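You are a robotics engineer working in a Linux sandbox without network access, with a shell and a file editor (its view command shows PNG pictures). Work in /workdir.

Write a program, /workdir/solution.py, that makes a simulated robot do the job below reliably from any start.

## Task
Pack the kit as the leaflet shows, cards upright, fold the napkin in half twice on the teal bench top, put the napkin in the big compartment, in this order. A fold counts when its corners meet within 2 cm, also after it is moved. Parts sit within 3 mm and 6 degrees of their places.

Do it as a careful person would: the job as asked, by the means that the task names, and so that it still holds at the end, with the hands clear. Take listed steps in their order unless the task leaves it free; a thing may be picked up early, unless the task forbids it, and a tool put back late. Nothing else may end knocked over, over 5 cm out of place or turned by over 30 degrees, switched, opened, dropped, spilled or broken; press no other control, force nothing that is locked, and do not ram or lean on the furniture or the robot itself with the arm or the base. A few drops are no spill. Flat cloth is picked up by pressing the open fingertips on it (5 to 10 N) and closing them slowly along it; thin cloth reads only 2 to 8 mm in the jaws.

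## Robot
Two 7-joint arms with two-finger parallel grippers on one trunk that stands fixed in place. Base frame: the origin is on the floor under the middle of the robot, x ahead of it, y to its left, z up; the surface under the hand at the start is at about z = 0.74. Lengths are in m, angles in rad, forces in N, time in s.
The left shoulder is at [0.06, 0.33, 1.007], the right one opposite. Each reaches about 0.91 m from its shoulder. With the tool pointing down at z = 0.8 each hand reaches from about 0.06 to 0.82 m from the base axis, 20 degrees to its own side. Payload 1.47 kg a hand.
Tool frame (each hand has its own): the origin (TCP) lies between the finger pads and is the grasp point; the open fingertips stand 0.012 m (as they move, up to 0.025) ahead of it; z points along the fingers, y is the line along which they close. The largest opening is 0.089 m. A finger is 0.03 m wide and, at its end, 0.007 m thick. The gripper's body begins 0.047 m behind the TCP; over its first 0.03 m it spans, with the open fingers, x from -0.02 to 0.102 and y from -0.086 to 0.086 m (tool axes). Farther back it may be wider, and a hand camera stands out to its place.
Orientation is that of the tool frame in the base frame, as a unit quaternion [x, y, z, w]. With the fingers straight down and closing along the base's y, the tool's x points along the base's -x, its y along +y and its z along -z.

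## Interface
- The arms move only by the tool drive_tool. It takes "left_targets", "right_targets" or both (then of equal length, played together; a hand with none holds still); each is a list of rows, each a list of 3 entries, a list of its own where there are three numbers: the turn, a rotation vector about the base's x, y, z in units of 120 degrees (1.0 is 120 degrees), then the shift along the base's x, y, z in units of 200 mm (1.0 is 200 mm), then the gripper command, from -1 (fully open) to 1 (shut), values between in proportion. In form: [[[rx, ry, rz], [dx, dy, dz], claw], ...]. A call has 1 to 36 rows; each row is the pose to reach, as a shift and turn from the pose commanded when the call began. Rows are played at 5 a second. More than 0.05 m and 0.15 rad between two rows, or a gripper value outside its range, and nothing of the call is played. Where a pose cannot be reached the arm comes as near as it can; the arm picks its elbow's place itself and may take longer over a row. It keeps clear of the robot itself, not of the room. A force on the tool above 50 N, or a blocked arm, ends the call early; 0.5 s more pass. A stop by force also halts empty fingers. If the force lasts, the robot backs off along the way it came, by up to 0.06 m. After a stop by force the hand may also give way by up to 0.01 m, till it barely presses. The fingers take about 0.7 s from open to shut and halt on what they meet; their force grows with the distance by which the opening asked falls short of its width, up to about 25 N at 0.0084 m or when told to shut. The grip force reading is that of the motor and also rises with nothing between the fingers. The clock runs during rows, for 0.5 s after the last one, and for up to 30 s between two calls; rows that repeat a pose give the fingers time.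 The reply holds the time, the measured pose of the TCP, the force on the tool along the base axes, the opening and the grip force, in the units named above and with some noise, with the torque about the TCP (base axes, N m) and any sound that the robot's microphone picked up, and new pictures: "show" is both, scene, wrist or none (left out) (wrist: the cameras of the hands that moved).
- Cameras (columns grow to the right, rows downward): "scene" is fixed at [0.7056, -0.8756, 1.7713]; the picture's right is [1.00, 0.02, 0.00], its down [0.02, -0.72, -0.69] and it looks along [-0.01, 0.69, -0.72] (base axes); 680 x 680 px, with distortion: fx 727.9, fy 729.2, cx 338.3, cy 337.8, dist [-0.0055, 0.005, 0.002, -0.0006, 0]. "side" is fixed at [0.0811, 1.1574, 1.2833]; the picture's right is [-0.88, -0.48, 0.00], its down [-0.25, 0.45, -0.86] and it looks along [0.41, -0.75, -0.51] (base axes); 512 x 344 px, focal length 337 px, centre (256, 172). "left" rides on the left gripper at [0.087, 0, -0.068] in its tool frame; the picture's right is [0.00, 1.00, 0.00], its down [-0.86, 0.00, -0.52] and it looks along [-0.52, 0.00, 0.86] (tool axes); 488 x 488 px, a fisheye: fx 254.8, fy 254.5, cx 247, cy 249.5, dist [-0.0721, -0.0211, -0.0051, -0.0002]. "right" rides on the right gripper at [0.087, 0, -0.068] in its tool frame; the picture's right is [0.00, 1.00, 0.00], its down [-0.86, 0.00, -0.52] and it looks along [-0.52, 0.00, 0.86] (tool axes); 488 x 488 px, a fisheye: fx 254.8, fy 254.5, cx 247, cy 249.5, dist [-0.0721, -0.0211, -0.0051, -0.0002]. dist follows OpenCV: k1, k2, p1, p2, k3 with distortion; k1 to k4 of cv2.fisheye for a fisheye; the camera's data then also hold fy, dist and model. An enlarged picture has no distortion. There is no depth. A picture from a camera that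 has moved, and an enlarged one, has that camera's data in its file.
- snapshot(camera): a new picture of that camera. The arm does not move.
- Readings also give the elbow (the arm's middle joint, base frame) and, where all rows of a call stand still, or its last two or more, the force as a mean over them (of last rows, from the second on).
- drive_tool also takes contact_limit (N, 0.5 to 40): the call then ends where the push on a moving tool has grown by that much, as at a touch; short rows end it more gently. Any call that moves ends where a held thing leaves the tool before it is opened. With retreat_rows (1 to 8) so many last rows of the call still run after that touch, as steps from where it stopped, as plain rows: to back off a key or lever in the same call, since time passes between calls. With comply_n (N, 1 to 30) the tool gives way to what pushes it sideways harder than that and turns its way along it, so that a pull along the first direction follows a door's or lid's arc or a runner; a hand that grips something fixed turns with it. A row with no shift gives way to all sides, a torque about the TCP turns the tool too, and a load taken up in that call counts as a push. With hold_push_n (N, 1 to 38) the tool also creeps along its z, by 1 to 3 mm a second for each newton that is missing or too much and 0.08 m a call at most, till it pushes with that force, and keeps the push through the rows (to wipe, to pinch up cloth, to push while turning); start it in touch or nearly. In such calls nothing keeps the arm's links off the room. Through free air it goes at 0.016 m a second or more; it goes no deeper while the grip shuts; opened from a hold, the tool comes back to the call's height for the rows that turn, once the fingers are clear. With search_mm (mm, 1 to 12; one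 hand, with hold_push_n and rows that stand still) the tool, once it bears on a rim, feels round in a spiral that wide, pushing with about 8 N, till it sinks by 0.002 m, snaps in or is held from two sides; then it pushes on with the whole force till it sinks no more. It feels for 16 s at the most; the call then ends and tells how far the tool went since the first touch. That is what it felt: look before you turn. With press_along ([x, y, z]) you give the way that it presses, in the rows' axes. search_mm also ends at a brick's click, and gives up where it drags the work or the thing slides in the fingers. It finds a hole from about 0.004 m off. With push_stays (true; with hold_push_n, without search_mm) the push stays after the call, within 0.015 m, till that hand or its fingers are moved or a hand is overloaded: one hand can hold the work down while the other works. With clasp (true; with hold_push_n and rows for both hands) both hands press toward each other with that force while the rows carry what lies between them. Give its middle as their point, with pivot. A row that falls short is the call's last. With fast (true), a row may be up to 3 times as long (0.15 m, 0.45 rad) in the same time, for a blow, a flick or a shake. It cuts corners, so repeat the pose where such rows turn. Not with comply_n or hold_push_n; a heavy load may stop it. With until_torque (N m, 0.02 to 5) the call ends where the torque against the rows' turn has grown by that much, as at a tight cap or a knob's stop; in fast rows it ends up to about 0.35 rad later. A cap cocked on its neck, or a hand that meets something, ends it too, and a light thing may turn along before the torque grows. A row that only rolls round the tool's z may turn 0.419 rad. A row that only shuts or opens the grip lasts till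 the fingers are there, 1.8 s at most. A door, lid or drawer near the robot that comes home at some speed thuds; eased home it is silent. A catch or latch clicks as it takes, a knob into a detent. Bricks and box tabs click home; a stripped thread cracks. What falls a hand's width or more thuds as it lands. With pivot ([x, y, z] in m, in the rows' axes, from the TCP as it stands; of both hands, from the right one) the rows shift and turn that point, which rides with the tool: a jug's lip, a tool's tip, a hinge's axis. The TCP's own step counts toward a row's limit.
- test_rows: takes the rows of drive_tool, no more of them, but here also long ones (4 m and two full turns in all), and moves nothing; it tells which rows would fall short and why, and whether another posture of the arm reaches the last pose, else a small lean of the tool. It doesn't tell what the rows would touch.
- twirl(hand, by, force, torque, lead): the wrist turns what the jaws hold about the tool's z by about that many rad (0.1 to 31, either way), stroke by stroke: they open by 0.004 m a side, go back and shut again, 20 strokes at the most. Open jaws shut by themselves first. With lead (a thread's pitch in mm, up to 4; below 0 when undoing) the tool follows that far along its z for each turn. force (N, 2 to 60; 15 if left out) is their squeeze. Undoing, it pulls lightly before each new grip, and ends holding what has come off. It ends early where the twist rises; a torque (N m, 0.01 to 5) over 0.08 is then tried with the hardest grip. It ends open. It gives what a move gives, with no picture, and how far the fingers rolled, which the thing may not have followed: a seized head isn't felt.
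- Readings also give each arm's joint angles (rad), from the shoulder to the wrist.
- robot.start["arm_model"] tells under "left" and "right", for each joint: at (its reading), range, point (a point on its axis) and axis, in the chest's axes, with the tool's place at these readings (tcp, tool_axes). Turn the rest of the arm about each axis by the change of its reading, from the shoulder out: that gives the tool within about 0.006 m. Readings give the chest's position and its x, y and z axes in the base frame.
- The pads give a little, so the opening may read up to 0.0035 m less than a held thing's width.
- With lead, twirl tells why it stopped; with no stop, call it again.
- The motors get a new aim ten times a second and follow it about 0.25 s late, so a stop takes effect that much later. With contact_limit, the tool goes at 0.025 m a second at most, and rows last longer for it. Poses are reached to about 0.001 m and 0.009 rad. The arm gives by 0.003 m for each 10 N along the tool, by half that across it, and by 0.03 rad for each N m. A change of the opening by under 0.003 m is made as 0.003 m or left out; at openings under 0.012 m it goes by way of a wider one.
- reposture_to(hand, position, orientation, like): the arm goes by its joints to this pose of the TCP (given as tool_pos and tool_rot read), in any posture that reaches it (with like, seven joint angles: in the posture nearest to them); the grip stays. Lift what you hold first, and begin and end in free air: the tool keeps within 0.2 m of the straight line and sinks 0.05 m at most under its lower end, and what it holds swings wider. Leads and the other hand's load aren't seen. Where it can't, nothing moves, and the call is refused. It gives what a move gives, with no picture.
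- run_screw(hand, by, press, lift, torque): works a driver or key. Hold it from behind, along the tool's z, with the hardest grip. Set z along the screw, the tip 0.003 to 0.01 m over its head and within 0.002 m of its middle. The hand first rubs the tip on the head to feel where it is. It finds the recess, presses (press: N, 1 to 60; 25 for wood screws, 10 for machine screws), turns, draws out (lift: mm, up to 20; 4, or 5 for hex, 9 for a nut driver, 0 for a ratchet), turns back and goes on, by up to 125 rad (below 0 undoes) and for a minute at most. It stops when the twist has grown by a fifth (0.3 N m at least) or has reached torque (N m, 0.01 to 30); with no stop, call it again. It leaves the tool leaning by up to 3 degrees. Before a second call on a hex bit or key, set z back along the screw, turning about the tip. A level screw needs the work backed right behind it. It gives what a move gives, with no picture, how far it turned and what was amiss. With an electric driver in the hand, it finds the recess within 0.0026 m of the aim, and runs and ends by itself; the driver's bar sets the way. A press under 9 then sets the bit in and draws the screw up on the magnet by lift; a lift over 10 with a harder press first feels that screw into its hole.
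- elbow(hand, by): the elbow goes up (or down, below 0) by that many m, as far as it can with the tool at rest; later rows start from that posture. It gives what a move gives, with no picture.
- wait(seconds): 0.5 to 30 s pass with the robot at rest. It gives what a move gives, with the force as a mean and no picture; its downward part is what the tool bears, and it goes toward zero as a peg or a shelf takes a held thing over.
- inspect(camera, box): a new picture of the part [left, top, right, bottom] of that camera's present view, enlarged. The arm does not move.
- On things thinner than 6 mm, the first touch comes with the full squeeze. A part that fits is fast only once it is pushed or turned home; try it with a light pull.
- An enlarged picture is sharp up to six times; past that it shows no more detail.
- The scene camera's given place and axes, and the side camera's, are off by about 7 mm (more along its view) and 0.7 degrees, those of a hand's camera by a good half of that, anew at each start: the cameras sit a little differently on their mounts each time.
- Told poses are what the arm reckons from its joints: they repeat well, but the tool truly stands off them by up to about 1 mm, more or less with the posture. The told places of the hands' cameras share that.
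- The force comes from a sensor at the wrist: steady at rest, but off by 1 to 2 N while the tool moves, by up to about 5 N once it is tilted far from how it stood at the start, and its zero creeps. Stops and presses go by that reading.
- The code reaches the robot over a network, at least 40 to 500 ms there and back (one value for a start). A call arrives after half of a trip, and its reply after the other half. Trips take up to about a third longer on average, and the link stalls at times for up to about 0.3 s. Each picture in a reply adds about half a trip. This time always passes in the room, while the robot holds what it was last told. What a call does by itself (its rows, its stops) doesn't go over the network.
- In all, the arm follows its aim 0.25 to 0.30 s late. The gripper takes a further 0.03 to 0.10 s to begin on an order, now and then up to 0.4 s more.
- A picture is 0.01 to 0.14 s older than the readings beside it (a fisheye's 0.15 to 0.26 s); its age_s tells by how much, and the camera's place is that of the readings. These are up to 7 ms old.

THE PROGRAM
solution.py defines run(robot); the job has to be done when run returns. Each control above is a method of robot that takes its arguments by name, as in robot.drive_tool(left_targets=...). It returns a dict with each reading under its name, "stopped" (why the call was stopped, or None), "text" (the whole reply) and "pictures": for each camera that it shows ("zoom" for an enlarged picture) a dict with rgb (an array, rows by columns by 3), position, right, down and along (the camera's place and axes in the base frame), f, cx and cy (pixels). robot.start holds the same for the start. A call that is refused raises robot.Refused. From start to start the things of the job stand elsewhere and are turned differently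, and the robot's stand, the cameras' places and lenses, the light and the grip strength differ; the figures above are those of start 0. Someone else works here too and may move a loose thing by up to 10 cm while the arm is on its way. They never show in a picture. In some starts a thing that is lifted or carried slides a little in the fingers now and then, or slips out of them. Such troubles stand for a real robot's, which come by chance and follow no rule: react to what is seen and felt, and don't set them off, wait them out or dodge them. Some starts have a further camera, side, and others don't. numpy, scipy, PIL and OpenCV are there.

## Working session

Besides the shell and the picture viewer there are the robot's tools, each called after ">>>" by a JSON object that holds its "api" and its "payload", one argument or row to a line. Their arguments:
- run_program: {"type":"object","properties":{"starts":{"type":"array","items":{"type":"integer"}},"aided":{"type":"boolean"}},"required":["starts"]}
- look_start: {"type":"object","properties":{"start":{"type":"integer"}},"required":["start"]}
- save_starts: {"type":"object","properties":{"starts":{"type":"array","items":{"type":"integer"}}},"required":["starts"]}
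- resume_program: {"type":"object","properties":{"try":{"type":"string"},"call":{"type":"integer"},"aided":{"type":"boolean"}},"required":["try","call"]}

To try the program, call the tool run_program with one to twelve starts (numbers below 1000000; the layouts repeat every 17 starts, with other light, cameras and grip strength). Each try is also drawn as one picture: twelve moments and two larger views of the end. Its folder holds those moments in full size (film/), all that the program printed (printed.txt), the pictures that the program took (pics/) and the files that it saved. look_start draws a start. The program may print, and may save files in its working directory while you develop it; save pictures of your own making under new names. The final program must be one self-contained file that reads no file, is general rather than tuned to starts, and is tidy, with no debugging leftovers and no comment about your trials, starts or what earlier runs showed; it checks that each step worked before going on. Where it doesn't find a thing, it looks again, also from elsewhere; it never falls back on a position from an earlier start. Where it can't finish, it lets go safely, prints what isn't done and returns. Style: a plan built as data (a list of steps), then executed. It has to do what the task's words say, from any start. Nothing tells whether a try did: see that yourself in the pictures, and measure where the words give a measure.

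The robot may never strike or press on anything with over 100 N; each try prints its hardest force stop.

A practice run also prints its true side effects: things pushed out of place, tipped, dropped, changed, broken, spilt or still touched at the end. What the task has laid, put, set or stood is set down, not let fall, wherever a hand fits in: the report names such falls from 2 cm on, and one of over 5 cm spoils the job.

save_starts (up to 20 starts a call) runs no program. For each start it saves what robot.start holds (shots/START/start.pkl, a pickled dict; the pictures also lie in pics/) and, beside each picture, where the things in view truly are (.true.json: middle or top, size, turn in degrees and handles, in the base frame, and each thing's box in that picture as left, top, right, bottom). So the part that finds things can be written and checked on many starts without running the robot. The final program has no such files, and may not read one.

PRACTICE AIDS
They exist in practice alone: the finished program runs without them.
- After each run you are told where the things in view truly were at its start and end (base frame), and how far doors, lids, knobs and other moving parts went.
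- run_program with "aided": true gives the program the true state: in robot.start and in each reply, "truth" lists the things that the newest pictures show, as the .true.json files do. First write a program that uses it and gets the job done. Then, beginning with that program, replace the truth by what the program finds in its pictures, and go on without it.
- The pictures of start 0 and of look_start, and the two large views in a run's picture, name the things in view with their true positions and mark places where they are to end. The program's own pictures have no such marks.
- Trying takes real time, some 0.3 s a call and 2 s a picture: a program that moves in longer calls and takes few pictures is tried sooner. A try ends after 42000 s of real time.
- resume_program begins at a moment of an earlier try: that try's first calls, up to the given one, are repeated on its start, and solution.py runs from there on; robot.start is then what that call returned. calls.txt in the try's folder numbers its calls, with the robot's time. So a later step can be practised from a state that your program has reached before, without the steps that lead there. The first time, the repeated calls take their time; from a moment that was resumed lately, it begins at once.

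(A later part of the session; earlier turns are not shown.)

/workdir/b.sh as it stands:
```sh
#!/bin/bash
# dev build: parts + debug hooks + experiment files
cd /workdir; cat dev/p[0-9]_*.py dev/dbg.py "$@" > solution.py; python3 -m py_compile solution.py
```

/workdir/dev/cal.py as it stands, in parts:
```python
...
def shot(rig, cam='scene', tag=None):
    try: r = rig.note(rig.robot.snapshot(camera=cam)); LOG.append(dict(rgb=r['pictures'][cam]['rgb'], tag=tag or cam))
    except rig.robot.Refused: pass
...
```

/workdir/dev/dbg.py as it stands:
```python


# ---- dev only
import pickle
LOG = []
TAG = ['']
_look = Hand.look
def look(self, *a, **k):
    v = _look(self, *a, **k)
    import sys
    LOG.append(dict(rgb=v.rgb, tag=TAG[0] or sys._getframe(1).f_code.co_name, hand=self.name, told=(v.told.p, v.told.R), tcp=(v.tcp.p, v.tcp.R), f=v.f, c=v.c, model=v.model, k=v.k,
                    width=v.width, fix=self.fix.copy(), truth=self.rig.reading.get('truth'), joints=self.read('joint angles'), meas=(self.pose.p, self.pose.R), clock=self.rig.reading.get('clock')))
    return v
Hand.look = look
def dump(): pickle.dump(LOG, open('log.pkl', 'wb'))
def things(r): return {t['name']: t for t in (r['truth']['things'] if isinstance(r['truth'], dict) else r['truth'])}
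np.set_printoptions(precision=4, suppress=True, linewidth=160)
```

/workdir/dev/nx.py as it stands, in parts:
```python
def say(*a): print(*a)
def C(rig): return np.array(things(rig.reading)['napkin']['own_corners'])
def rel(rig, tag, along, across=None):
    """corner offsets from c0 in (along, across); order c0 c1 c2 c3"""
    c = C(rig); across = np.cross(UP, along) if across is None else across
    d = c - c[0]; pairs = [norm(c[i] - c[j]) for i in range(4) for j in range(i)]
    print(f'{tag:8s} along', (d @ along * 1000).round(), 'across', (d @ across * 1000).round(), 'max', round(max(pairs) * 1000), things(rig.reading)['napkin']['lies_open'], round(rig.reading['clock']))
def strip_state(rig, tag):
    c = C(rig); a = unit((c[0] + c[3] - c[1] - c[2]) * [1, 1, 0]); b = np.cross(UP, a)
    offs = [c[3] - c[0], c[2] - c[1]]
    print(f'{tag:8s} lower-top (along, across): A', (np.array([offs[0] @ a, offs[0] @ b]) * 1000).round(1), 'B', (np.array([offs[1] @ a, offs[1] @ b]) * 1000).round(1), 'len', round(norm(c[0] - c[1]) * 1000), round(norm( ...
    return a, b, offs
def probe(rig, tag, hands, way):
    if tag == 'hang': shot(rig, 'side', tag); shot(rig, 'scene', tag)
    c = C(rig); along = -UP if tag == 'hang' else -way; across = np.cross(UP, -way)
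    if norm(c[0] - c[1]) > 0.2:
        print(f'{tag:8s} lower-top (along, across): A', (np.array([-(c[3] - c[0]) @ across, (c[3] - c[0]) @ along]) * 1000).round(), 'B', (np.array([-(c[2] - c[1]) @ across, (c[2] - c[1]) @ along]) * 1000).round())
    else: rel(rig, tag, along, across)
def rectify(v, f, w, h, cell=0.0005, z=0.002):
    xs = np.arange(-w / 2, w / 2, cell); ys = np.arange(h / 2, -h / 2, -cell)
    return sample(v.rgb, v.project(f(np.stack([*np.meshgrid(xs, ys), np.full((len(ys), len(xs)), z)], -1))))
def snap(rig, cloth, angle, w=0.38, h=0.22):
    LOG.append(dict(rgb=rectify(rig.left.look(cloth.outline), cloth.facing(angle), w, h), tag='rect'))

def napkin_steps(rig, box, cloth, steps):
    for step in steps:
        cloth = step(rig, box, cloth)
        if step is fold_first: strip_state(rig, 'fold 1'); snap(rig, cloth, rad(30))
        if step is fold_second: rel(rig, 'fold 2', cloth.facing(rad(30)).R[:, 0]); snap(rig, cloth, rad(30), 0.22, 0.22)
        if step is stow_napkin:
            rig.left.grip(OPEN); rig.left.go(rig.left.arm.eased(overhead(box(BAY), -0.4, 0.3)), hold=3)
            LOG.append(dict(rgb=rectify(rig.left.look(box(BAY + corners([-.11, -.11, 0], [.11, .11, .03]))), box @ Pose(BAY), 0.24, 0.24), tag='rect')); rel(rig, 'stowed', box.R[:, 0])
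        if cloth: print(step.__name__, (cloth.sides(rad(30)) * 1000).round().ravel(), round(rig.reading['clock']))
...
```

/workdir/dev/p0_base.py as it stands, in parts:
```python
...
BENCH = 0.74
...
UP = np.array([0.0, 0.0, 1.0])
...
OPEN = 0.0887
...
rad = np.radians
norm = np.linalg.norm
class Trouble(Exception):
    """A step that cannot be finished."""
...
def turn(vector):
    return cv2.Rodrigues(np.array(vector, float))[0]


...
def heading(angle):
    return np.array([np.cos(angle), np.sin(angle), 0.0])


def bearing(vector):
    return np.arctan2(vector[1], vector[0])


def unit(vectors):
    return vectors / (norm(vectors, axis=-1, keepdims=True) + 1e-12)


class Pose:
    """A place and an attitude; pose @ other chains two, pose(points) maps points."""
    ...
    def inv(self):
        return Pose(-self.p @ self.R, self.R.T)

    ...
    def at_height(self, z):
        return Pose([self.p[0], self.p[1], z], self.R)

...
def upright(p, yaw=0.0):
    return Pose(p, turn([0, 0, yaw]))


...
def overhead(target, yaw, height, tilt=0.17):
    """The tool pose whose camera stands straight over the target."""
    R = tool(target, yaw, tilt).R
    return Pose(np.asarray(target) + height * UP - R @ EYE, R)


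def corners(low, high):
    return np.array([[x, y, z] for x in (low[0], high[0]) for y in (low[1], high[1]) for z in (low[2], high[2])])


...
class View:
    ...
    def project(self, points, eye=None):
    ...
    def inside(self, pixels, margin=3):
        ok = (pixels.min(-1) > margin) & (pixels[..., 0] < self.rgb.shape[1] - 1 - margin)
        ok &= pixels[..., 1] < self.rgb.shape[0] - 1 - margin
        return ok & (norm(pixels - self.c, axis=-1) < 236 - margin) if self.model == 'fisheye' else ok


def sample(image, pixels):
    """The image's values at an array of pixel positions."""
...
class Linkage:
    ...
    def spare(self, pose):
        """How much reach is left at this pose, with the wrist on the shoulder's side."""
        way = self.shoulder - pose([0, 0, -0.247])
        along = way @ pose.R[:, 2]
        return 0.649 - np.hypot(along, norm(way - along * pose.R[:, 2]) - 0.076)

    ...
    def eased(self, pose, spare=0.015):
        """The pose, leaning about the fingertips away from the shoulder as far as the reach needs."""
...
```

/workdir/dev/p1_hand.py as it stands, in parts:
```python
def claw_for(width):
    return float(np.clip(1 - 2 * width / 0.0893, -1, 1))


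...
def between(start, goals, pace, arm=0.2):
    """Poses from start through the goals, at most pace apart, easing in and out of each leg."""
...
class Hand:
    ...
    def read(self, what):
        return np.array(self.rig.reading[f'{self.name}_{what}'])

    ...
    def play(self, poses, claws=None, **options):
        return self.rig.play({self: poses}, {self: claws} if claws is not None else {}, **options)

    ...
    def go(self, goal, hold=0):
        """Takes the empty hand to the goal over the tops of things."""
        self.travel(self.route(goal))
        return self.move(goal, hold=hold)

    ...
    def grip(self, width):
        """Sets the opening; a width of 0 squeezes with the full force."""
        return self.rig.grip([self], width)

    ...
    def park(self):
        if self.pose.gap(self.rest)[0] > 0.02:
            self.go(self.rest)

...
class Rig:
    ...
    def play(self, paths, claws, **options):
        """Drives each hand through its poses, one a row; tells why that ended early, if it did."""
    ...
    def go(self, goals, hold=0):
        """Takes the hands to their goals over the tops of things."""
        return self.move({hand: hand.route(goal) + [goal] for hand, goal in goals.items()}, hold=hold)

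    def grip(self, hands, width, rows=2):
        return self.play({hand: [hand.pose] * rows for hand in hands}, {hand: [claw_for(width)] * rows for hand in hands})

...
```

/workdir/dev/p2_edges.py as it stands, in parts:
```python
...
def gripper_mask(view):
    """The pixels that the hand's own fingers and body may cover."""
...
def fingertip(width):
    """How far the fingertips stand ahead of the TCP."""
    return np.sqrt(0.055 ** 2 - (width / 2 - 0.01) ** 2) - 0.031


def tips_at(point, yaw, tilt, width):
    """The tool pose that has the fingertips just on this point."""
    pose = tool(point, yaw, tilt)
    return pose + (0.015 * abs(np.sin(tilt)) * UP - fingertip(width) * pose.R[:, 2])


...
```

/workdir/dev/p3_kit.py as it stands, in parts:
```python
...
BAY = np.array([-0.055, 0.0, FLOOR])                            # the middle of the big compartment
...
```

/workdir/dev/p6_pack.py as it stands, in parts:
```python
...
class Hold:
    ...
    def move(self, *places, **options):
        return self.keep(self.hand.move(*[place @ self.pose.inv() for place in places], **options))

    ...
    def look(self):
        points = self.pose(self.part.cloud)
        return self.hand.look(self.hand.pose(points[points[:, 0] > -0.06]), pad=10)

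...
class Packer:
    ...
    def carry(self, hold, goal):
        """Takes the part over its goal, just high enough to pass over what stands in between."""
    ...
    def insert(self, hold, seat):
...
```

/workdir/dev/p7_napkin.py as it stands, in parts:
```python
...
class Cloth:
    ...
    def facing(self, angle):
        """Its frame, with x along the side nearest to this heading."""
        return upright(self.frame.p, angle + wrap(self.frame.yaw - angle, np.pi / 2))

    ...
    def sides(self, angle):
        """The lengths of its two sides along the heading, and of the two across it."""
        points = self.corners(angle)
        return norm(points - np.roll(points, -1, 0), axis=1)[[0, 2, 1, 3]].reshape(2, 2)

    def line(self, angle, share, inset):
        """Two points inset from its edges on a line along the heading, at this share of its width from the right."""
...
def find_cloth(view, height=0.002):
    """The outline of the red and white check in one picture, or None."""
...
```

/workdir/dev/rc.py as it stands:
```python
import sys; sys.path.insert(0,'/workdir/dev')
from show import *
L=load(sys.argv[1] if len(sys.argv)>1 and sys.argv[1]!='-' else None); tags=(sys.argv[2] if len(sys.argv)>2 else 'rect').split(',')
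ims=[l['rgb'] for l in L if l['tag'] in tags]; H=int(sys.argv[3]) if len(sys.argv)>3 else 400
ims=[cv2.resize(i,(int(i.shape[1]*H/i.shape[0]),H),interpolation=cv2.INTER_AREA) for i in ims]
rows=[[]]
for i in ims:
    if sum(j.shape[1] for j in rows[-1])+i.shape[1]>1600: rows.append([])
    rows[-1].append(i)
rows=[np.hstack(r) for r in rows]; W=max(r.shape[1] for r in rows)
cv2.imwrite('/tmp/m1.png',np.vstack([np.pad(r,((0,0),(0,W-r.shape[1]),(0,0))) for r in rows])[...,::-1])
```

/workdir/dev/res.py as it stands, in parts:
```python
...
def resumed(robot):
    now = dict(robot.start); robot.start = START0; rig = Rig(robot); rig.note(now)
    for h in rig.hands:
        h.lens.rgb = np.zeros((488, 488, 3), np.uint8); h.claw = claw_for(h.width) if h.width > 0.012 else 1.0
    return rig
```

View /tmp/m1.png

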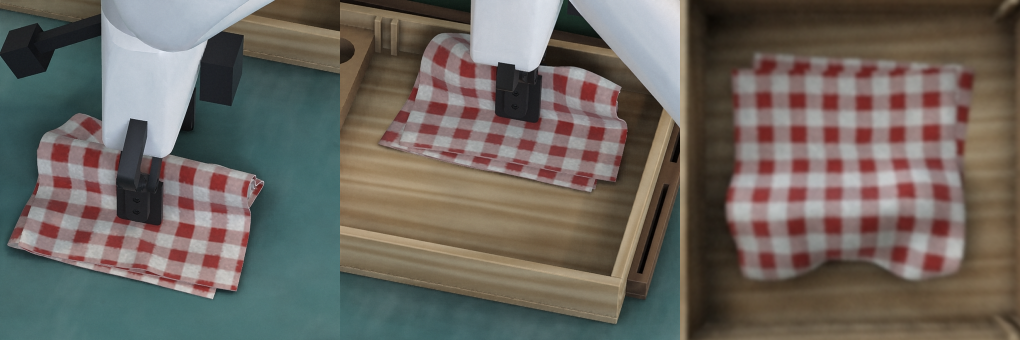

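```bash
cd /workdir; cp dev/p8_fold.py dev/old_fold2.py
cat > dev/p8_fold.py <<'E'


def touch_down(rig, spots, opening, layers):
    """Brings each hand's open fingertips just over its spot (point, yaw, tilt) on the cloth."""
    poses = {hand: tips_at(point + (0.003 + 0.0015 * layers) * UP, yaw, tilt, opening) for hand, (point, yaw, tilt) in spots.items()}
    middle = np.mean([pose.p for pose in poses.values()], 0)
    for hand, pose in poses.items():
        hand.grip(opening)
        apart = (pose.p - middle) * max(0, 0.14 / (norm(pose.p - middle) + 1e-9) - 1)
        hand.go(hand.arm.eased(pose + (0.07 * UP + apart)))
    rig.move({hand: [pose + 0.02 * UP, pose] for hand, pose in poses.items()}, pace=0.025)


def stroke(rig, hands, start, end, force, way=0 * UP):
    """Presses the fingertips on the cloth and slowly shuts or opens them; given a way, only the finger on that side moves."""
    wide = max(start, end)
    ramp = [*np.linspace(wide, wide - 0.018, 7), *np.arange(wide - 0.024, 0.0135, -0.006), 0]
    widths = [start] * 6 + (ramp if start > end else ramp[::-1]) + [end] * 3
    rig.play({hand: [hand.pose + (width - start) / 2 * way for width in widths] for hand in hands},
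             {hand: [claw_for(width) for width in widths] for hand in hands}, hold_push_n=force, press_along=[0, 0, -1])


def pinch(rig, spots, opening, layers, aside, way=0 * UP):
    """Gathers a pleat in each hand. If a loop of it props the jaws open, undoes it and tries a little aside."""
    touch_down(rig, spots, opening, layers)
    poses = {hand: hand.pose for hand in spots}
    for share in (1, -2, 3, 0):
        stroke(rig, spots, opening, 0, 7.5 if layers == 1 else 13, way)
        rig.move({hand: [hand.pose + 0.007 * UP] for hand in spots}, hold=2)
        say('pinch', [(h.name, h.width, float(h.read('finger_force'))) for h in spots])
        amiss = [hand for hand in spots if not 0.001 < hand.width < 0.007]
        if not amiss:
            return
        rig.move({hand: [hand.pose + -0.003 * UP] for hand in spots})
        stroke(rig, spots, 0, opening, 8, way)
        poses = {hand: pose + share * (hand in amiss) * aside for hand, pose in poses.items()}
        rig.move({hand: [hand.pose + 0.012 * UP, pose + 0.008 * UP, pose] for hand, pose in poses.items()})
    raise Trouble('the napkin cannot be pinched')


def let_go(rig, way, opening, wipe):
    """Opens the fingers ahead, wipes the pleat over with the finger behind it, and lifts the hands."""
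    steps = [(share * opening, 0.0) for share in (0.35, 0.7, 1, 1)] + [(opening, share) for share in (0.3, 0.6, 1)]
    paths = {hand: [hand.pose + (width / 2 * (way + abs(hand.pose.R[2, 1]) * UP) + share * (wipe * way + 0.008 * UP))
                    for width, share in steps] for hand in rig.hands}
    rig.play(paths, {hand: [claw_for(width) for width, _ in steps] for hand in rig.hands})
    rig.move({hand: [hand.arm.eased(hand.pose + 0.1 * UP)] for hand in rig.hands})


def tip_frame(hand):
    return upright(hand.pose([0, 0, fingertip(hand.width)]), hand.pose.yaw)


def pair_frame(rig):
    """A frame between the fingertips of both hands, with x from the right to the left one."""
    right, left = tip_frame(rig.right).p, tip_frame(rig.left).p
    return upright((right + left) / 2, bearing(left - right))


def pull_taut(rig):
    """Draws the hands apart till the cloth between them pulls."""
    way = pair_frame(rig).R[:, 0]
    rig.move({hand: [hand.arm.eased(hand.pose + 0.023 * UP)] for hand in rig.hands}, pace=0.02, hold=1)
    for step in [0.012] + [0.002] * 9:
        rig.move({hand: [hand.arm.eased(hand.pose + step * hand.side * way)] for hand in rig.hands}, hold=2)
        pull = -(rig.left.read('contact_force') - rig.right.read('contact_force')) @ way / 2
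        if pull > 1.5:
            break
    say('taut', round(norm(rig.left.pose.p - rig.right.pose.p), 4), round(pull, 2))


def carry_cloth(rig, grips, start, frames, pace):
    stopped = rig.carry(grips, between(start, frames, pace))
    if stopped or any(hand.width < 0.001 for hand in grips):
        raise Trouble(f'the napkin cannot be carried: {stopped or "it slipped"}')


def hang_and_lay(rig, drop, end, way, rolls):
    """Lifts the cloth till it hangs by so much from both hands, and draws it out flat along the way till they are at the end.

    The hands lean along the way by the rolls: by the first while the cloth hangs, by the second at the end.
    """
    def rolled(frame, angle):
        return Pose(frame.p, turn(angle * np.cross(UP, way)) @ frame.R)

    frame = pair_frame(rig)
    grips = {hand: frame.inv() @ hand.pose for hand in rig.hands}
    touch = rolled(end, rolls[0]) + (drop * (UP - way) - 0.035 * way)
    begin = touch + (0.025 * UP - 0.018 * way)
    end = rolled(end, rolls[1]) + 0.007 * np.sin(rolls[1]) * UP
    top = begin + 0.01 * UP
    carry_cloth(rig, grips, frame, [frame.at_height(top.p[2]), top, top, top], 0.03)
    probe(rig, 'hang', rig.hands, way)
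    carry_cloth(rig, grips, top, [begin, touch, end + (0.016 * UP - 0.02 * way), end], 0.02)
    probe(rig, 'laid', rig.hands, way)


def slide(rig, point, yaw, layers, start, goal):
    """Presses the left hand's open fingertips on a point of the cloth, and slides it along from one frame to another."""
    hand = rig.left
    touch_down(rig, {hand: (point, yaw, 0.0)}, 0.08, layers)
    path = between(hand.pose, [goal @ start.inv() @ hand.pose], 0.02, 0.25)
    say('slide', hand.play([hand.pose] * 6 + path, hold_push_n=3, press_along=[0, 0, -1]))
    hand.move(hand.pose + 0.04 * UP)


def see_napkin(rig, near, height=0.4):
    """Looks down on the napkin, first over the given point and then round it."""
    hand = rig.left
    rig.right.park()
    hand.grip(OPEN)
    spots = [near + np.array(shift) for shift in ([0, 0, 0], [0, 0.15, 0], [-0.15, -0.15, 0], [0.1, 0, 0])]
    for _ in range(7):
        spot = np.clip(spots.pop(0), [0.36, -0.3, BENCH], [0.68, 0.65, BENCH])
        hand.go(overhead(spot, 0, height), hold=3)
        view = hand.look()
        cloth = find_cloth(view)
        if cloth:
            pixels = view.project(cloth.outline)
            if view.inside(pixels, 12).all() and not sample(cv2.dilate(gripper_mask(view), np.ones((9, 9))), pixels).any():
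                return cloth
            spots.insert(0, cloth.frame.p)
            height = min(0.48, height + 0.03)
        if not spots:
            break
    raise Trouble('the napkin is not to be seen whole')


def wall_line(box):
    """The y of the box's left side at its widest."""
    return box([[-0.18, 0.118, 0], [0.18, 0.118, 0]])[:, 1].max()


def first_spots(rig, cloth):
    right, left = cloth.line(np.pi / 2, 0.5, 0.02)
    yaw = bearing(left - right)
    return {rig.right: (right + OFF1[0] * heading(yaw + np.pi / 2), yaw, rad(4)), rig.left: (left + OFF1[1] * heading(yaw + np.pi / 2), yaw, 0.0)}


def draw_napkin_near(rig, box, cloth):
    """Slides the napkin toward the robot by its near edge, till the right hand reaches the middle of its side."""
    if rig.right.arm.spare(tips_at(*first_spots(rig, cloth)[rig.right], 0)) > 0.012:
        return cloth
    point, far = cloth.line(0, 0.5, 0.03)
    start, goal = upright(point, bearing(far - point)), upright([0.31, wall_line(box) + 0.18, BENCH])
    slide(rig, point, start.yaw, 1, start, goal)
    return see_napkin(rig, goal([0.13, 0, 0]))


def fold_first(rig, box, cloth):
    half = cloth.sides(np.pi / 2)[1].mean() / 2
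    pinch(rig, first_spots(rig, cloth), 0.036, 1, 0.003 * cloth.facing(0).R[:, 0])
    pull_taut(rig)
    strip = upright([0.43, min(wall_line(box) + 0.25, 0.335), BENCH + 0.005], rad(30))
    way = -strip.R[:, 1]
    hang_and_lay(rig, half - 0.014, strip + half / 2 * way, way, (rad(22), rad(10)))
    let_go(rig, way, 0.04, 0.025)
    return see_napkin(rig, strip.p, 0.34)


def fold_second(rig, box, cloth):
    half, along = cloth.sides(rad(120))[1].mean() / 2, cloth.facing(rad(30)).R[:, 0]
    right, left = cloth.line(rad(120), 0.5, INSET2) + np.outer(OFF2, along)
    yaw = bearing(left - right)
    pinch(rig, {rig.right: (right, yaw + np.pi, -rad(4)), rig.left: (left, yaw, -rad(4))}, OPENING2, 2, 0.003 * along)
    crease = upright([0.45, wall_line(box) + 0.13, BENCH + 0.006], rad(105))
    way = crease.R[:, 1]
    hang_and_lay(rig, half - OPENING2 / 2, crease, way, (rad(42), rad(3)))
    let_go(rig, way, 0.055, 0.025)
    return see_napkin(rig, crease.p - 0.04 * way, 0.28)


def turn_to_box(rig, box, cloth):
    """Slides the folded napkin round till its last crease faces the side of the big compartment."""
    start, goal = cloth.facing(rad(15)), box @ upright([BAY[0], 0.25, 0], np.pi / 2)
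    slide(rig, start.p, start.yaw - rad(60), 4, start, goal)
    return see_napkin(rig, goal.p, 0.27)


def stow_napkin(rig, box, cloth):
    """Draws the napkin crease first over the box's side, and spreads it out again on the floor."""
    def over_box(y, z):
        return upright(box([BAY[0], y, z]), box.yaw)

    hand = rig.left
    point, far = cloth.line(np.pi / 2, 0.5, MID3)
    back = unit(far - point)
    pinch(rig, {hand: (point, bearing(back) - np.pi / 2, 0.0)}, 0.086, 4, 0.004 * back, -back)
    start = tip_frame(hand)
    path = [(0.17, 0.065), (0.0, 0.065), (-0.085, 0.032), (-0.075, 0.02), (-0.064, 0.012)]
    carry_cloth(rig, {hand: start.inv() @ hand.pose}, start, [over_box(*point) for point in path], 0.018)
    stroke(rig, [hand], 0, 0.086, 5, box.R[:, 1])
    hand.move(hand.arm.eased(hand.pose + 0.1 * UP))
OFF1, OFF2, INSET2, OPENING2, MID3 = (0.005, 0.003), (0.0, 0.002), 0.018, 0.084, 0.0645
E
python3 - <<'E'
s=open('/workdir/dev/nx.py').read()
s=s.replace("    if tag == 'hang': shot(rig, 'side', tag); shot(rig, 'scene', tag)\n","")
s=s.replace("rel(rig, 'fold 2', cloth.facing(rad(30)).R[:, 0]); snap(rig, cloth, rad(30), 0.22, 0.22)","rel(rig, 'fold 2', cloth.facing(rad(15)).R[:, 0]); snap(rig, cloth, rad(15), 0.22, 0.22)")
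s=s.replace("rectify(rig.left.look(box(BAY + corners([-.11, -.11, 0], [.11, .11, .03]))), box @ Pose(BAY), 0.24, 0.24), tag='rect')); rel(rig, 'stowed', box.R[:, 0])","rectify(rig.left.look(), box @ Pose(BAY), 0.24, 0.24), tag='rect')); rel(rig, 'stowed', box.R[:, 1])")
s=s.replace("overhead(box(BAY), -0.4, 0.3)","overhead(box(BAY), -0.4, 0.22)")
s=s.replace("    print(f'{tag:8s} along', (d @ along * 1000).round(), 'across', (d @ across * 1000).round(),","    d = d[[3, 2, 1]]; print(f'{tag:8s} (2nd,3rd,bottom) along', (d @ along * 1000).round(), 'across', (d @ across * 1000).round(),")
open('/workdir/dev/nx.py','w').write(s)
E
cat > dev/e8.py <<'E'
def run(robot):
    rig = resumed(robot); L, R = rig.left, rig.right
    L.fix = np.array([1.403,-2.353,-3.31,1.895,-3.08,6.692])/1000; box = upright([0.5824,-0.0573,BENCH], 0.0374)
    try:
        let_go(rig, heading(rad(-60)), 0.04, 0.025); cloth = see_napkin(rig, np.array([0.43, 0.317, BENCH]), 0.34); strip_state(rig, 'fold 1'); snap(rig, cloth, rad(30))
        c = C(rig); print('top middle - aimed', (((c[0] + c[1]) / 2 - cloth.line(rad(120), 0.5, 0)[1]) @ heading(rad(30)) * 1000).round(1))
        napkin_steps(rig, box, cloth, (fold_second, turn_to_box, stow_napkin))
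    finally: dump()
E
./b.sh dev/cal.py dev/nx.py dev/res.py dev/e8.py; tail -1 runs/042_start6/calls.txt
```

```text
71 136.2 s drive_tool
```

>>> {"api": "resume_program", "payload": {
  "try": "042_start6",
  "call": 71,
  "aided": true
}}

```text
start 6: the program crashed; ended at 750 s after 48 calls; force stops 0; side effects: none; picture: runs/049_start6/film.png
truly, at the start (base frame, m): gift box middle [0.583, -0.058, 0.758], turned -88.0 degrees; dill seed jar middle [0.415, -0.346, 0.773], turned 85.0 degrees; mustard seed jar middle [0.558, -0.281, 0.773], turned 135.0 degrees; chilli flake jar middle [0.852, -0.201, 0.773], turned -104.0 degrees; peppercorn jar middle [0.643, -0.349, 0.773], turned 100.0 degrees; garlic bulb middle [0.716, -0.377, 0.766], turned 59.0 degrees; salt pot middle [0.292, -0.299, 0.769], turned -120.0 degrees; vinegar bottle middle [0.54, -0.346, 0.793], turned -172.0 degrees; wooden tamper middle [0.341, -0.135, 0.785], turned 136.0 degrees; box divider middle [0.584, -0.217, 0.767], turned 0.0 degrees; gift card middle [0.754, -0.216, 0.773], turned 0.0 degrees; kit price ticket middle [0.841, -0.297, 0.769], turned -97.0 degrees; napkin middle [0.631, 0.345, 0.742], its own corners [[0.456, 0.475, 0.741], [0.501, 0.172, 0.741], [0.806, 0.211, 0.741], [0.759, 0.523, 0.741]], 92% lying open; teal bench top top [0.613, 0.09, 0.74], turned -90.0 degrees; big compartment top [0.527, -0.06, 0.746], turned -88.0 degrees; divider rack middle [0.639, -0.217, 0.748], turned 0.0 degrees
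truly, at the end (base frame, m): gift box middle [0.583, -0.058, 0.758], turned -88.0 degrees; dill seed jar middle [0.415, -0.346, 0.773], turned 85.0 degrees; mustard seed jar middle [0.558, -0.281, 0.773], turned 135.0 degrees; chilli flake jar middle [0.852, -0.201, 0.773], turned -104.0 degrees; peppercorn jar middle [0.643, -0.349, 0.773], turned 100.0 degrees; garlic bulb middle [0.716, -0.377, 0.766], turned 59.0 degrees; salt pot middle [0.292, -0.299, 0.769], turned -120.0 degrees; vinegar bottle middle [0.54, -0.346, 0.793], turned -172.0 degrees; wooden tamper middle [0.341, -0.135, 0.785], turned 136.0 degrees; box divider middle [0.584, -0.217, 0.767], turned 0.0 degrees; gift card middle [0.754, -0.216, 0.773], turned 0.0 degrees; kit price ticket middle [0.841, -0.297, 0.769], turned -97.0 degrees; napkin middle [0.434, 0.316, 0.749], its own corners [[0.43, 0.425, 0.742], [0.342, 0.367, 0.742], [0.342, 0.367, 0.741], [0.428, 0.423, 0.741]], 26% lying open; teal bench top top [0.613, 0.09, 0.74], turned -90.0 degrees; big compartment top [0.527, -0.06, 0.746], turned -88.0 degrees
fold 1   lower-top (along, across): A [-3.7 -2.5] B [-4.1 -1.1] len 318 318
top middle - aimed 1.5
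pinch [('right', 0.0276, 9.7), ('left', 0.07, 8.6)]
pinch [('right', 0.0721, 6.6), ('left', 0.0717, 8.6)]
pinch [('right', 0.0731, 4.6), ('left', 0.0724, 4.0)]
pinch [('right', 0.008, 18.1), ('left', 0.0724, 8.2)]
Traceback (most recent call last):
  File "solution.py", line 1595, in run
    napkin_steps(rig, box, cloth, (fold_second, turn_to_box, stow_napkin))
    ~~~~~~~~~~~~^^^^^^^^^^^^^^^^^^^^^^^^^^^^^^^^^^^^^^^^^^^^^^^^^^^^^^^^^^
  File "solution.py", line 1568, in napkin_steps
    cloth = step(rig, box, cloth)
  File "solution.py", line 1479, in fold_second
    pinch(rig, {rig.right: (right, yaw + np.pi, -rad(4)), rig.left: (left, yaw, -rad(4))}, OPENING2, 2, 0.003 * along)
    ~~~~~^^^^^^^^^^^^^^^^^^^^^^^^^^^^^^^^^^^^^^^^^^^^^^^^^^^^^^^^^^^^^^^^^^^^^^^^^^^^^^^^^^^^^^^^^^^^^^^^^^^^^^^^^^^^^
  File "solution.py", line 1352, in pinch
    raise Trouble('the napkin cannot be pinched')
<run_path>.Trouble: the napkin cannot be pinched
```

```bash
cd /workdir; python3 dev/rc.py 49 z,rect 300
```

```text
(no output)
```

View /tmp/m1.png

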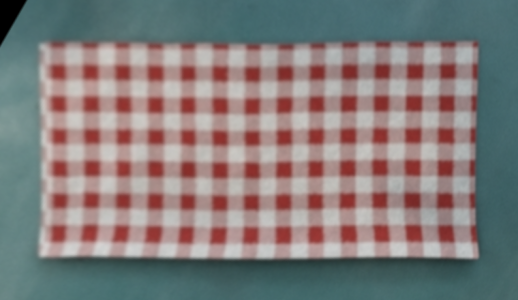

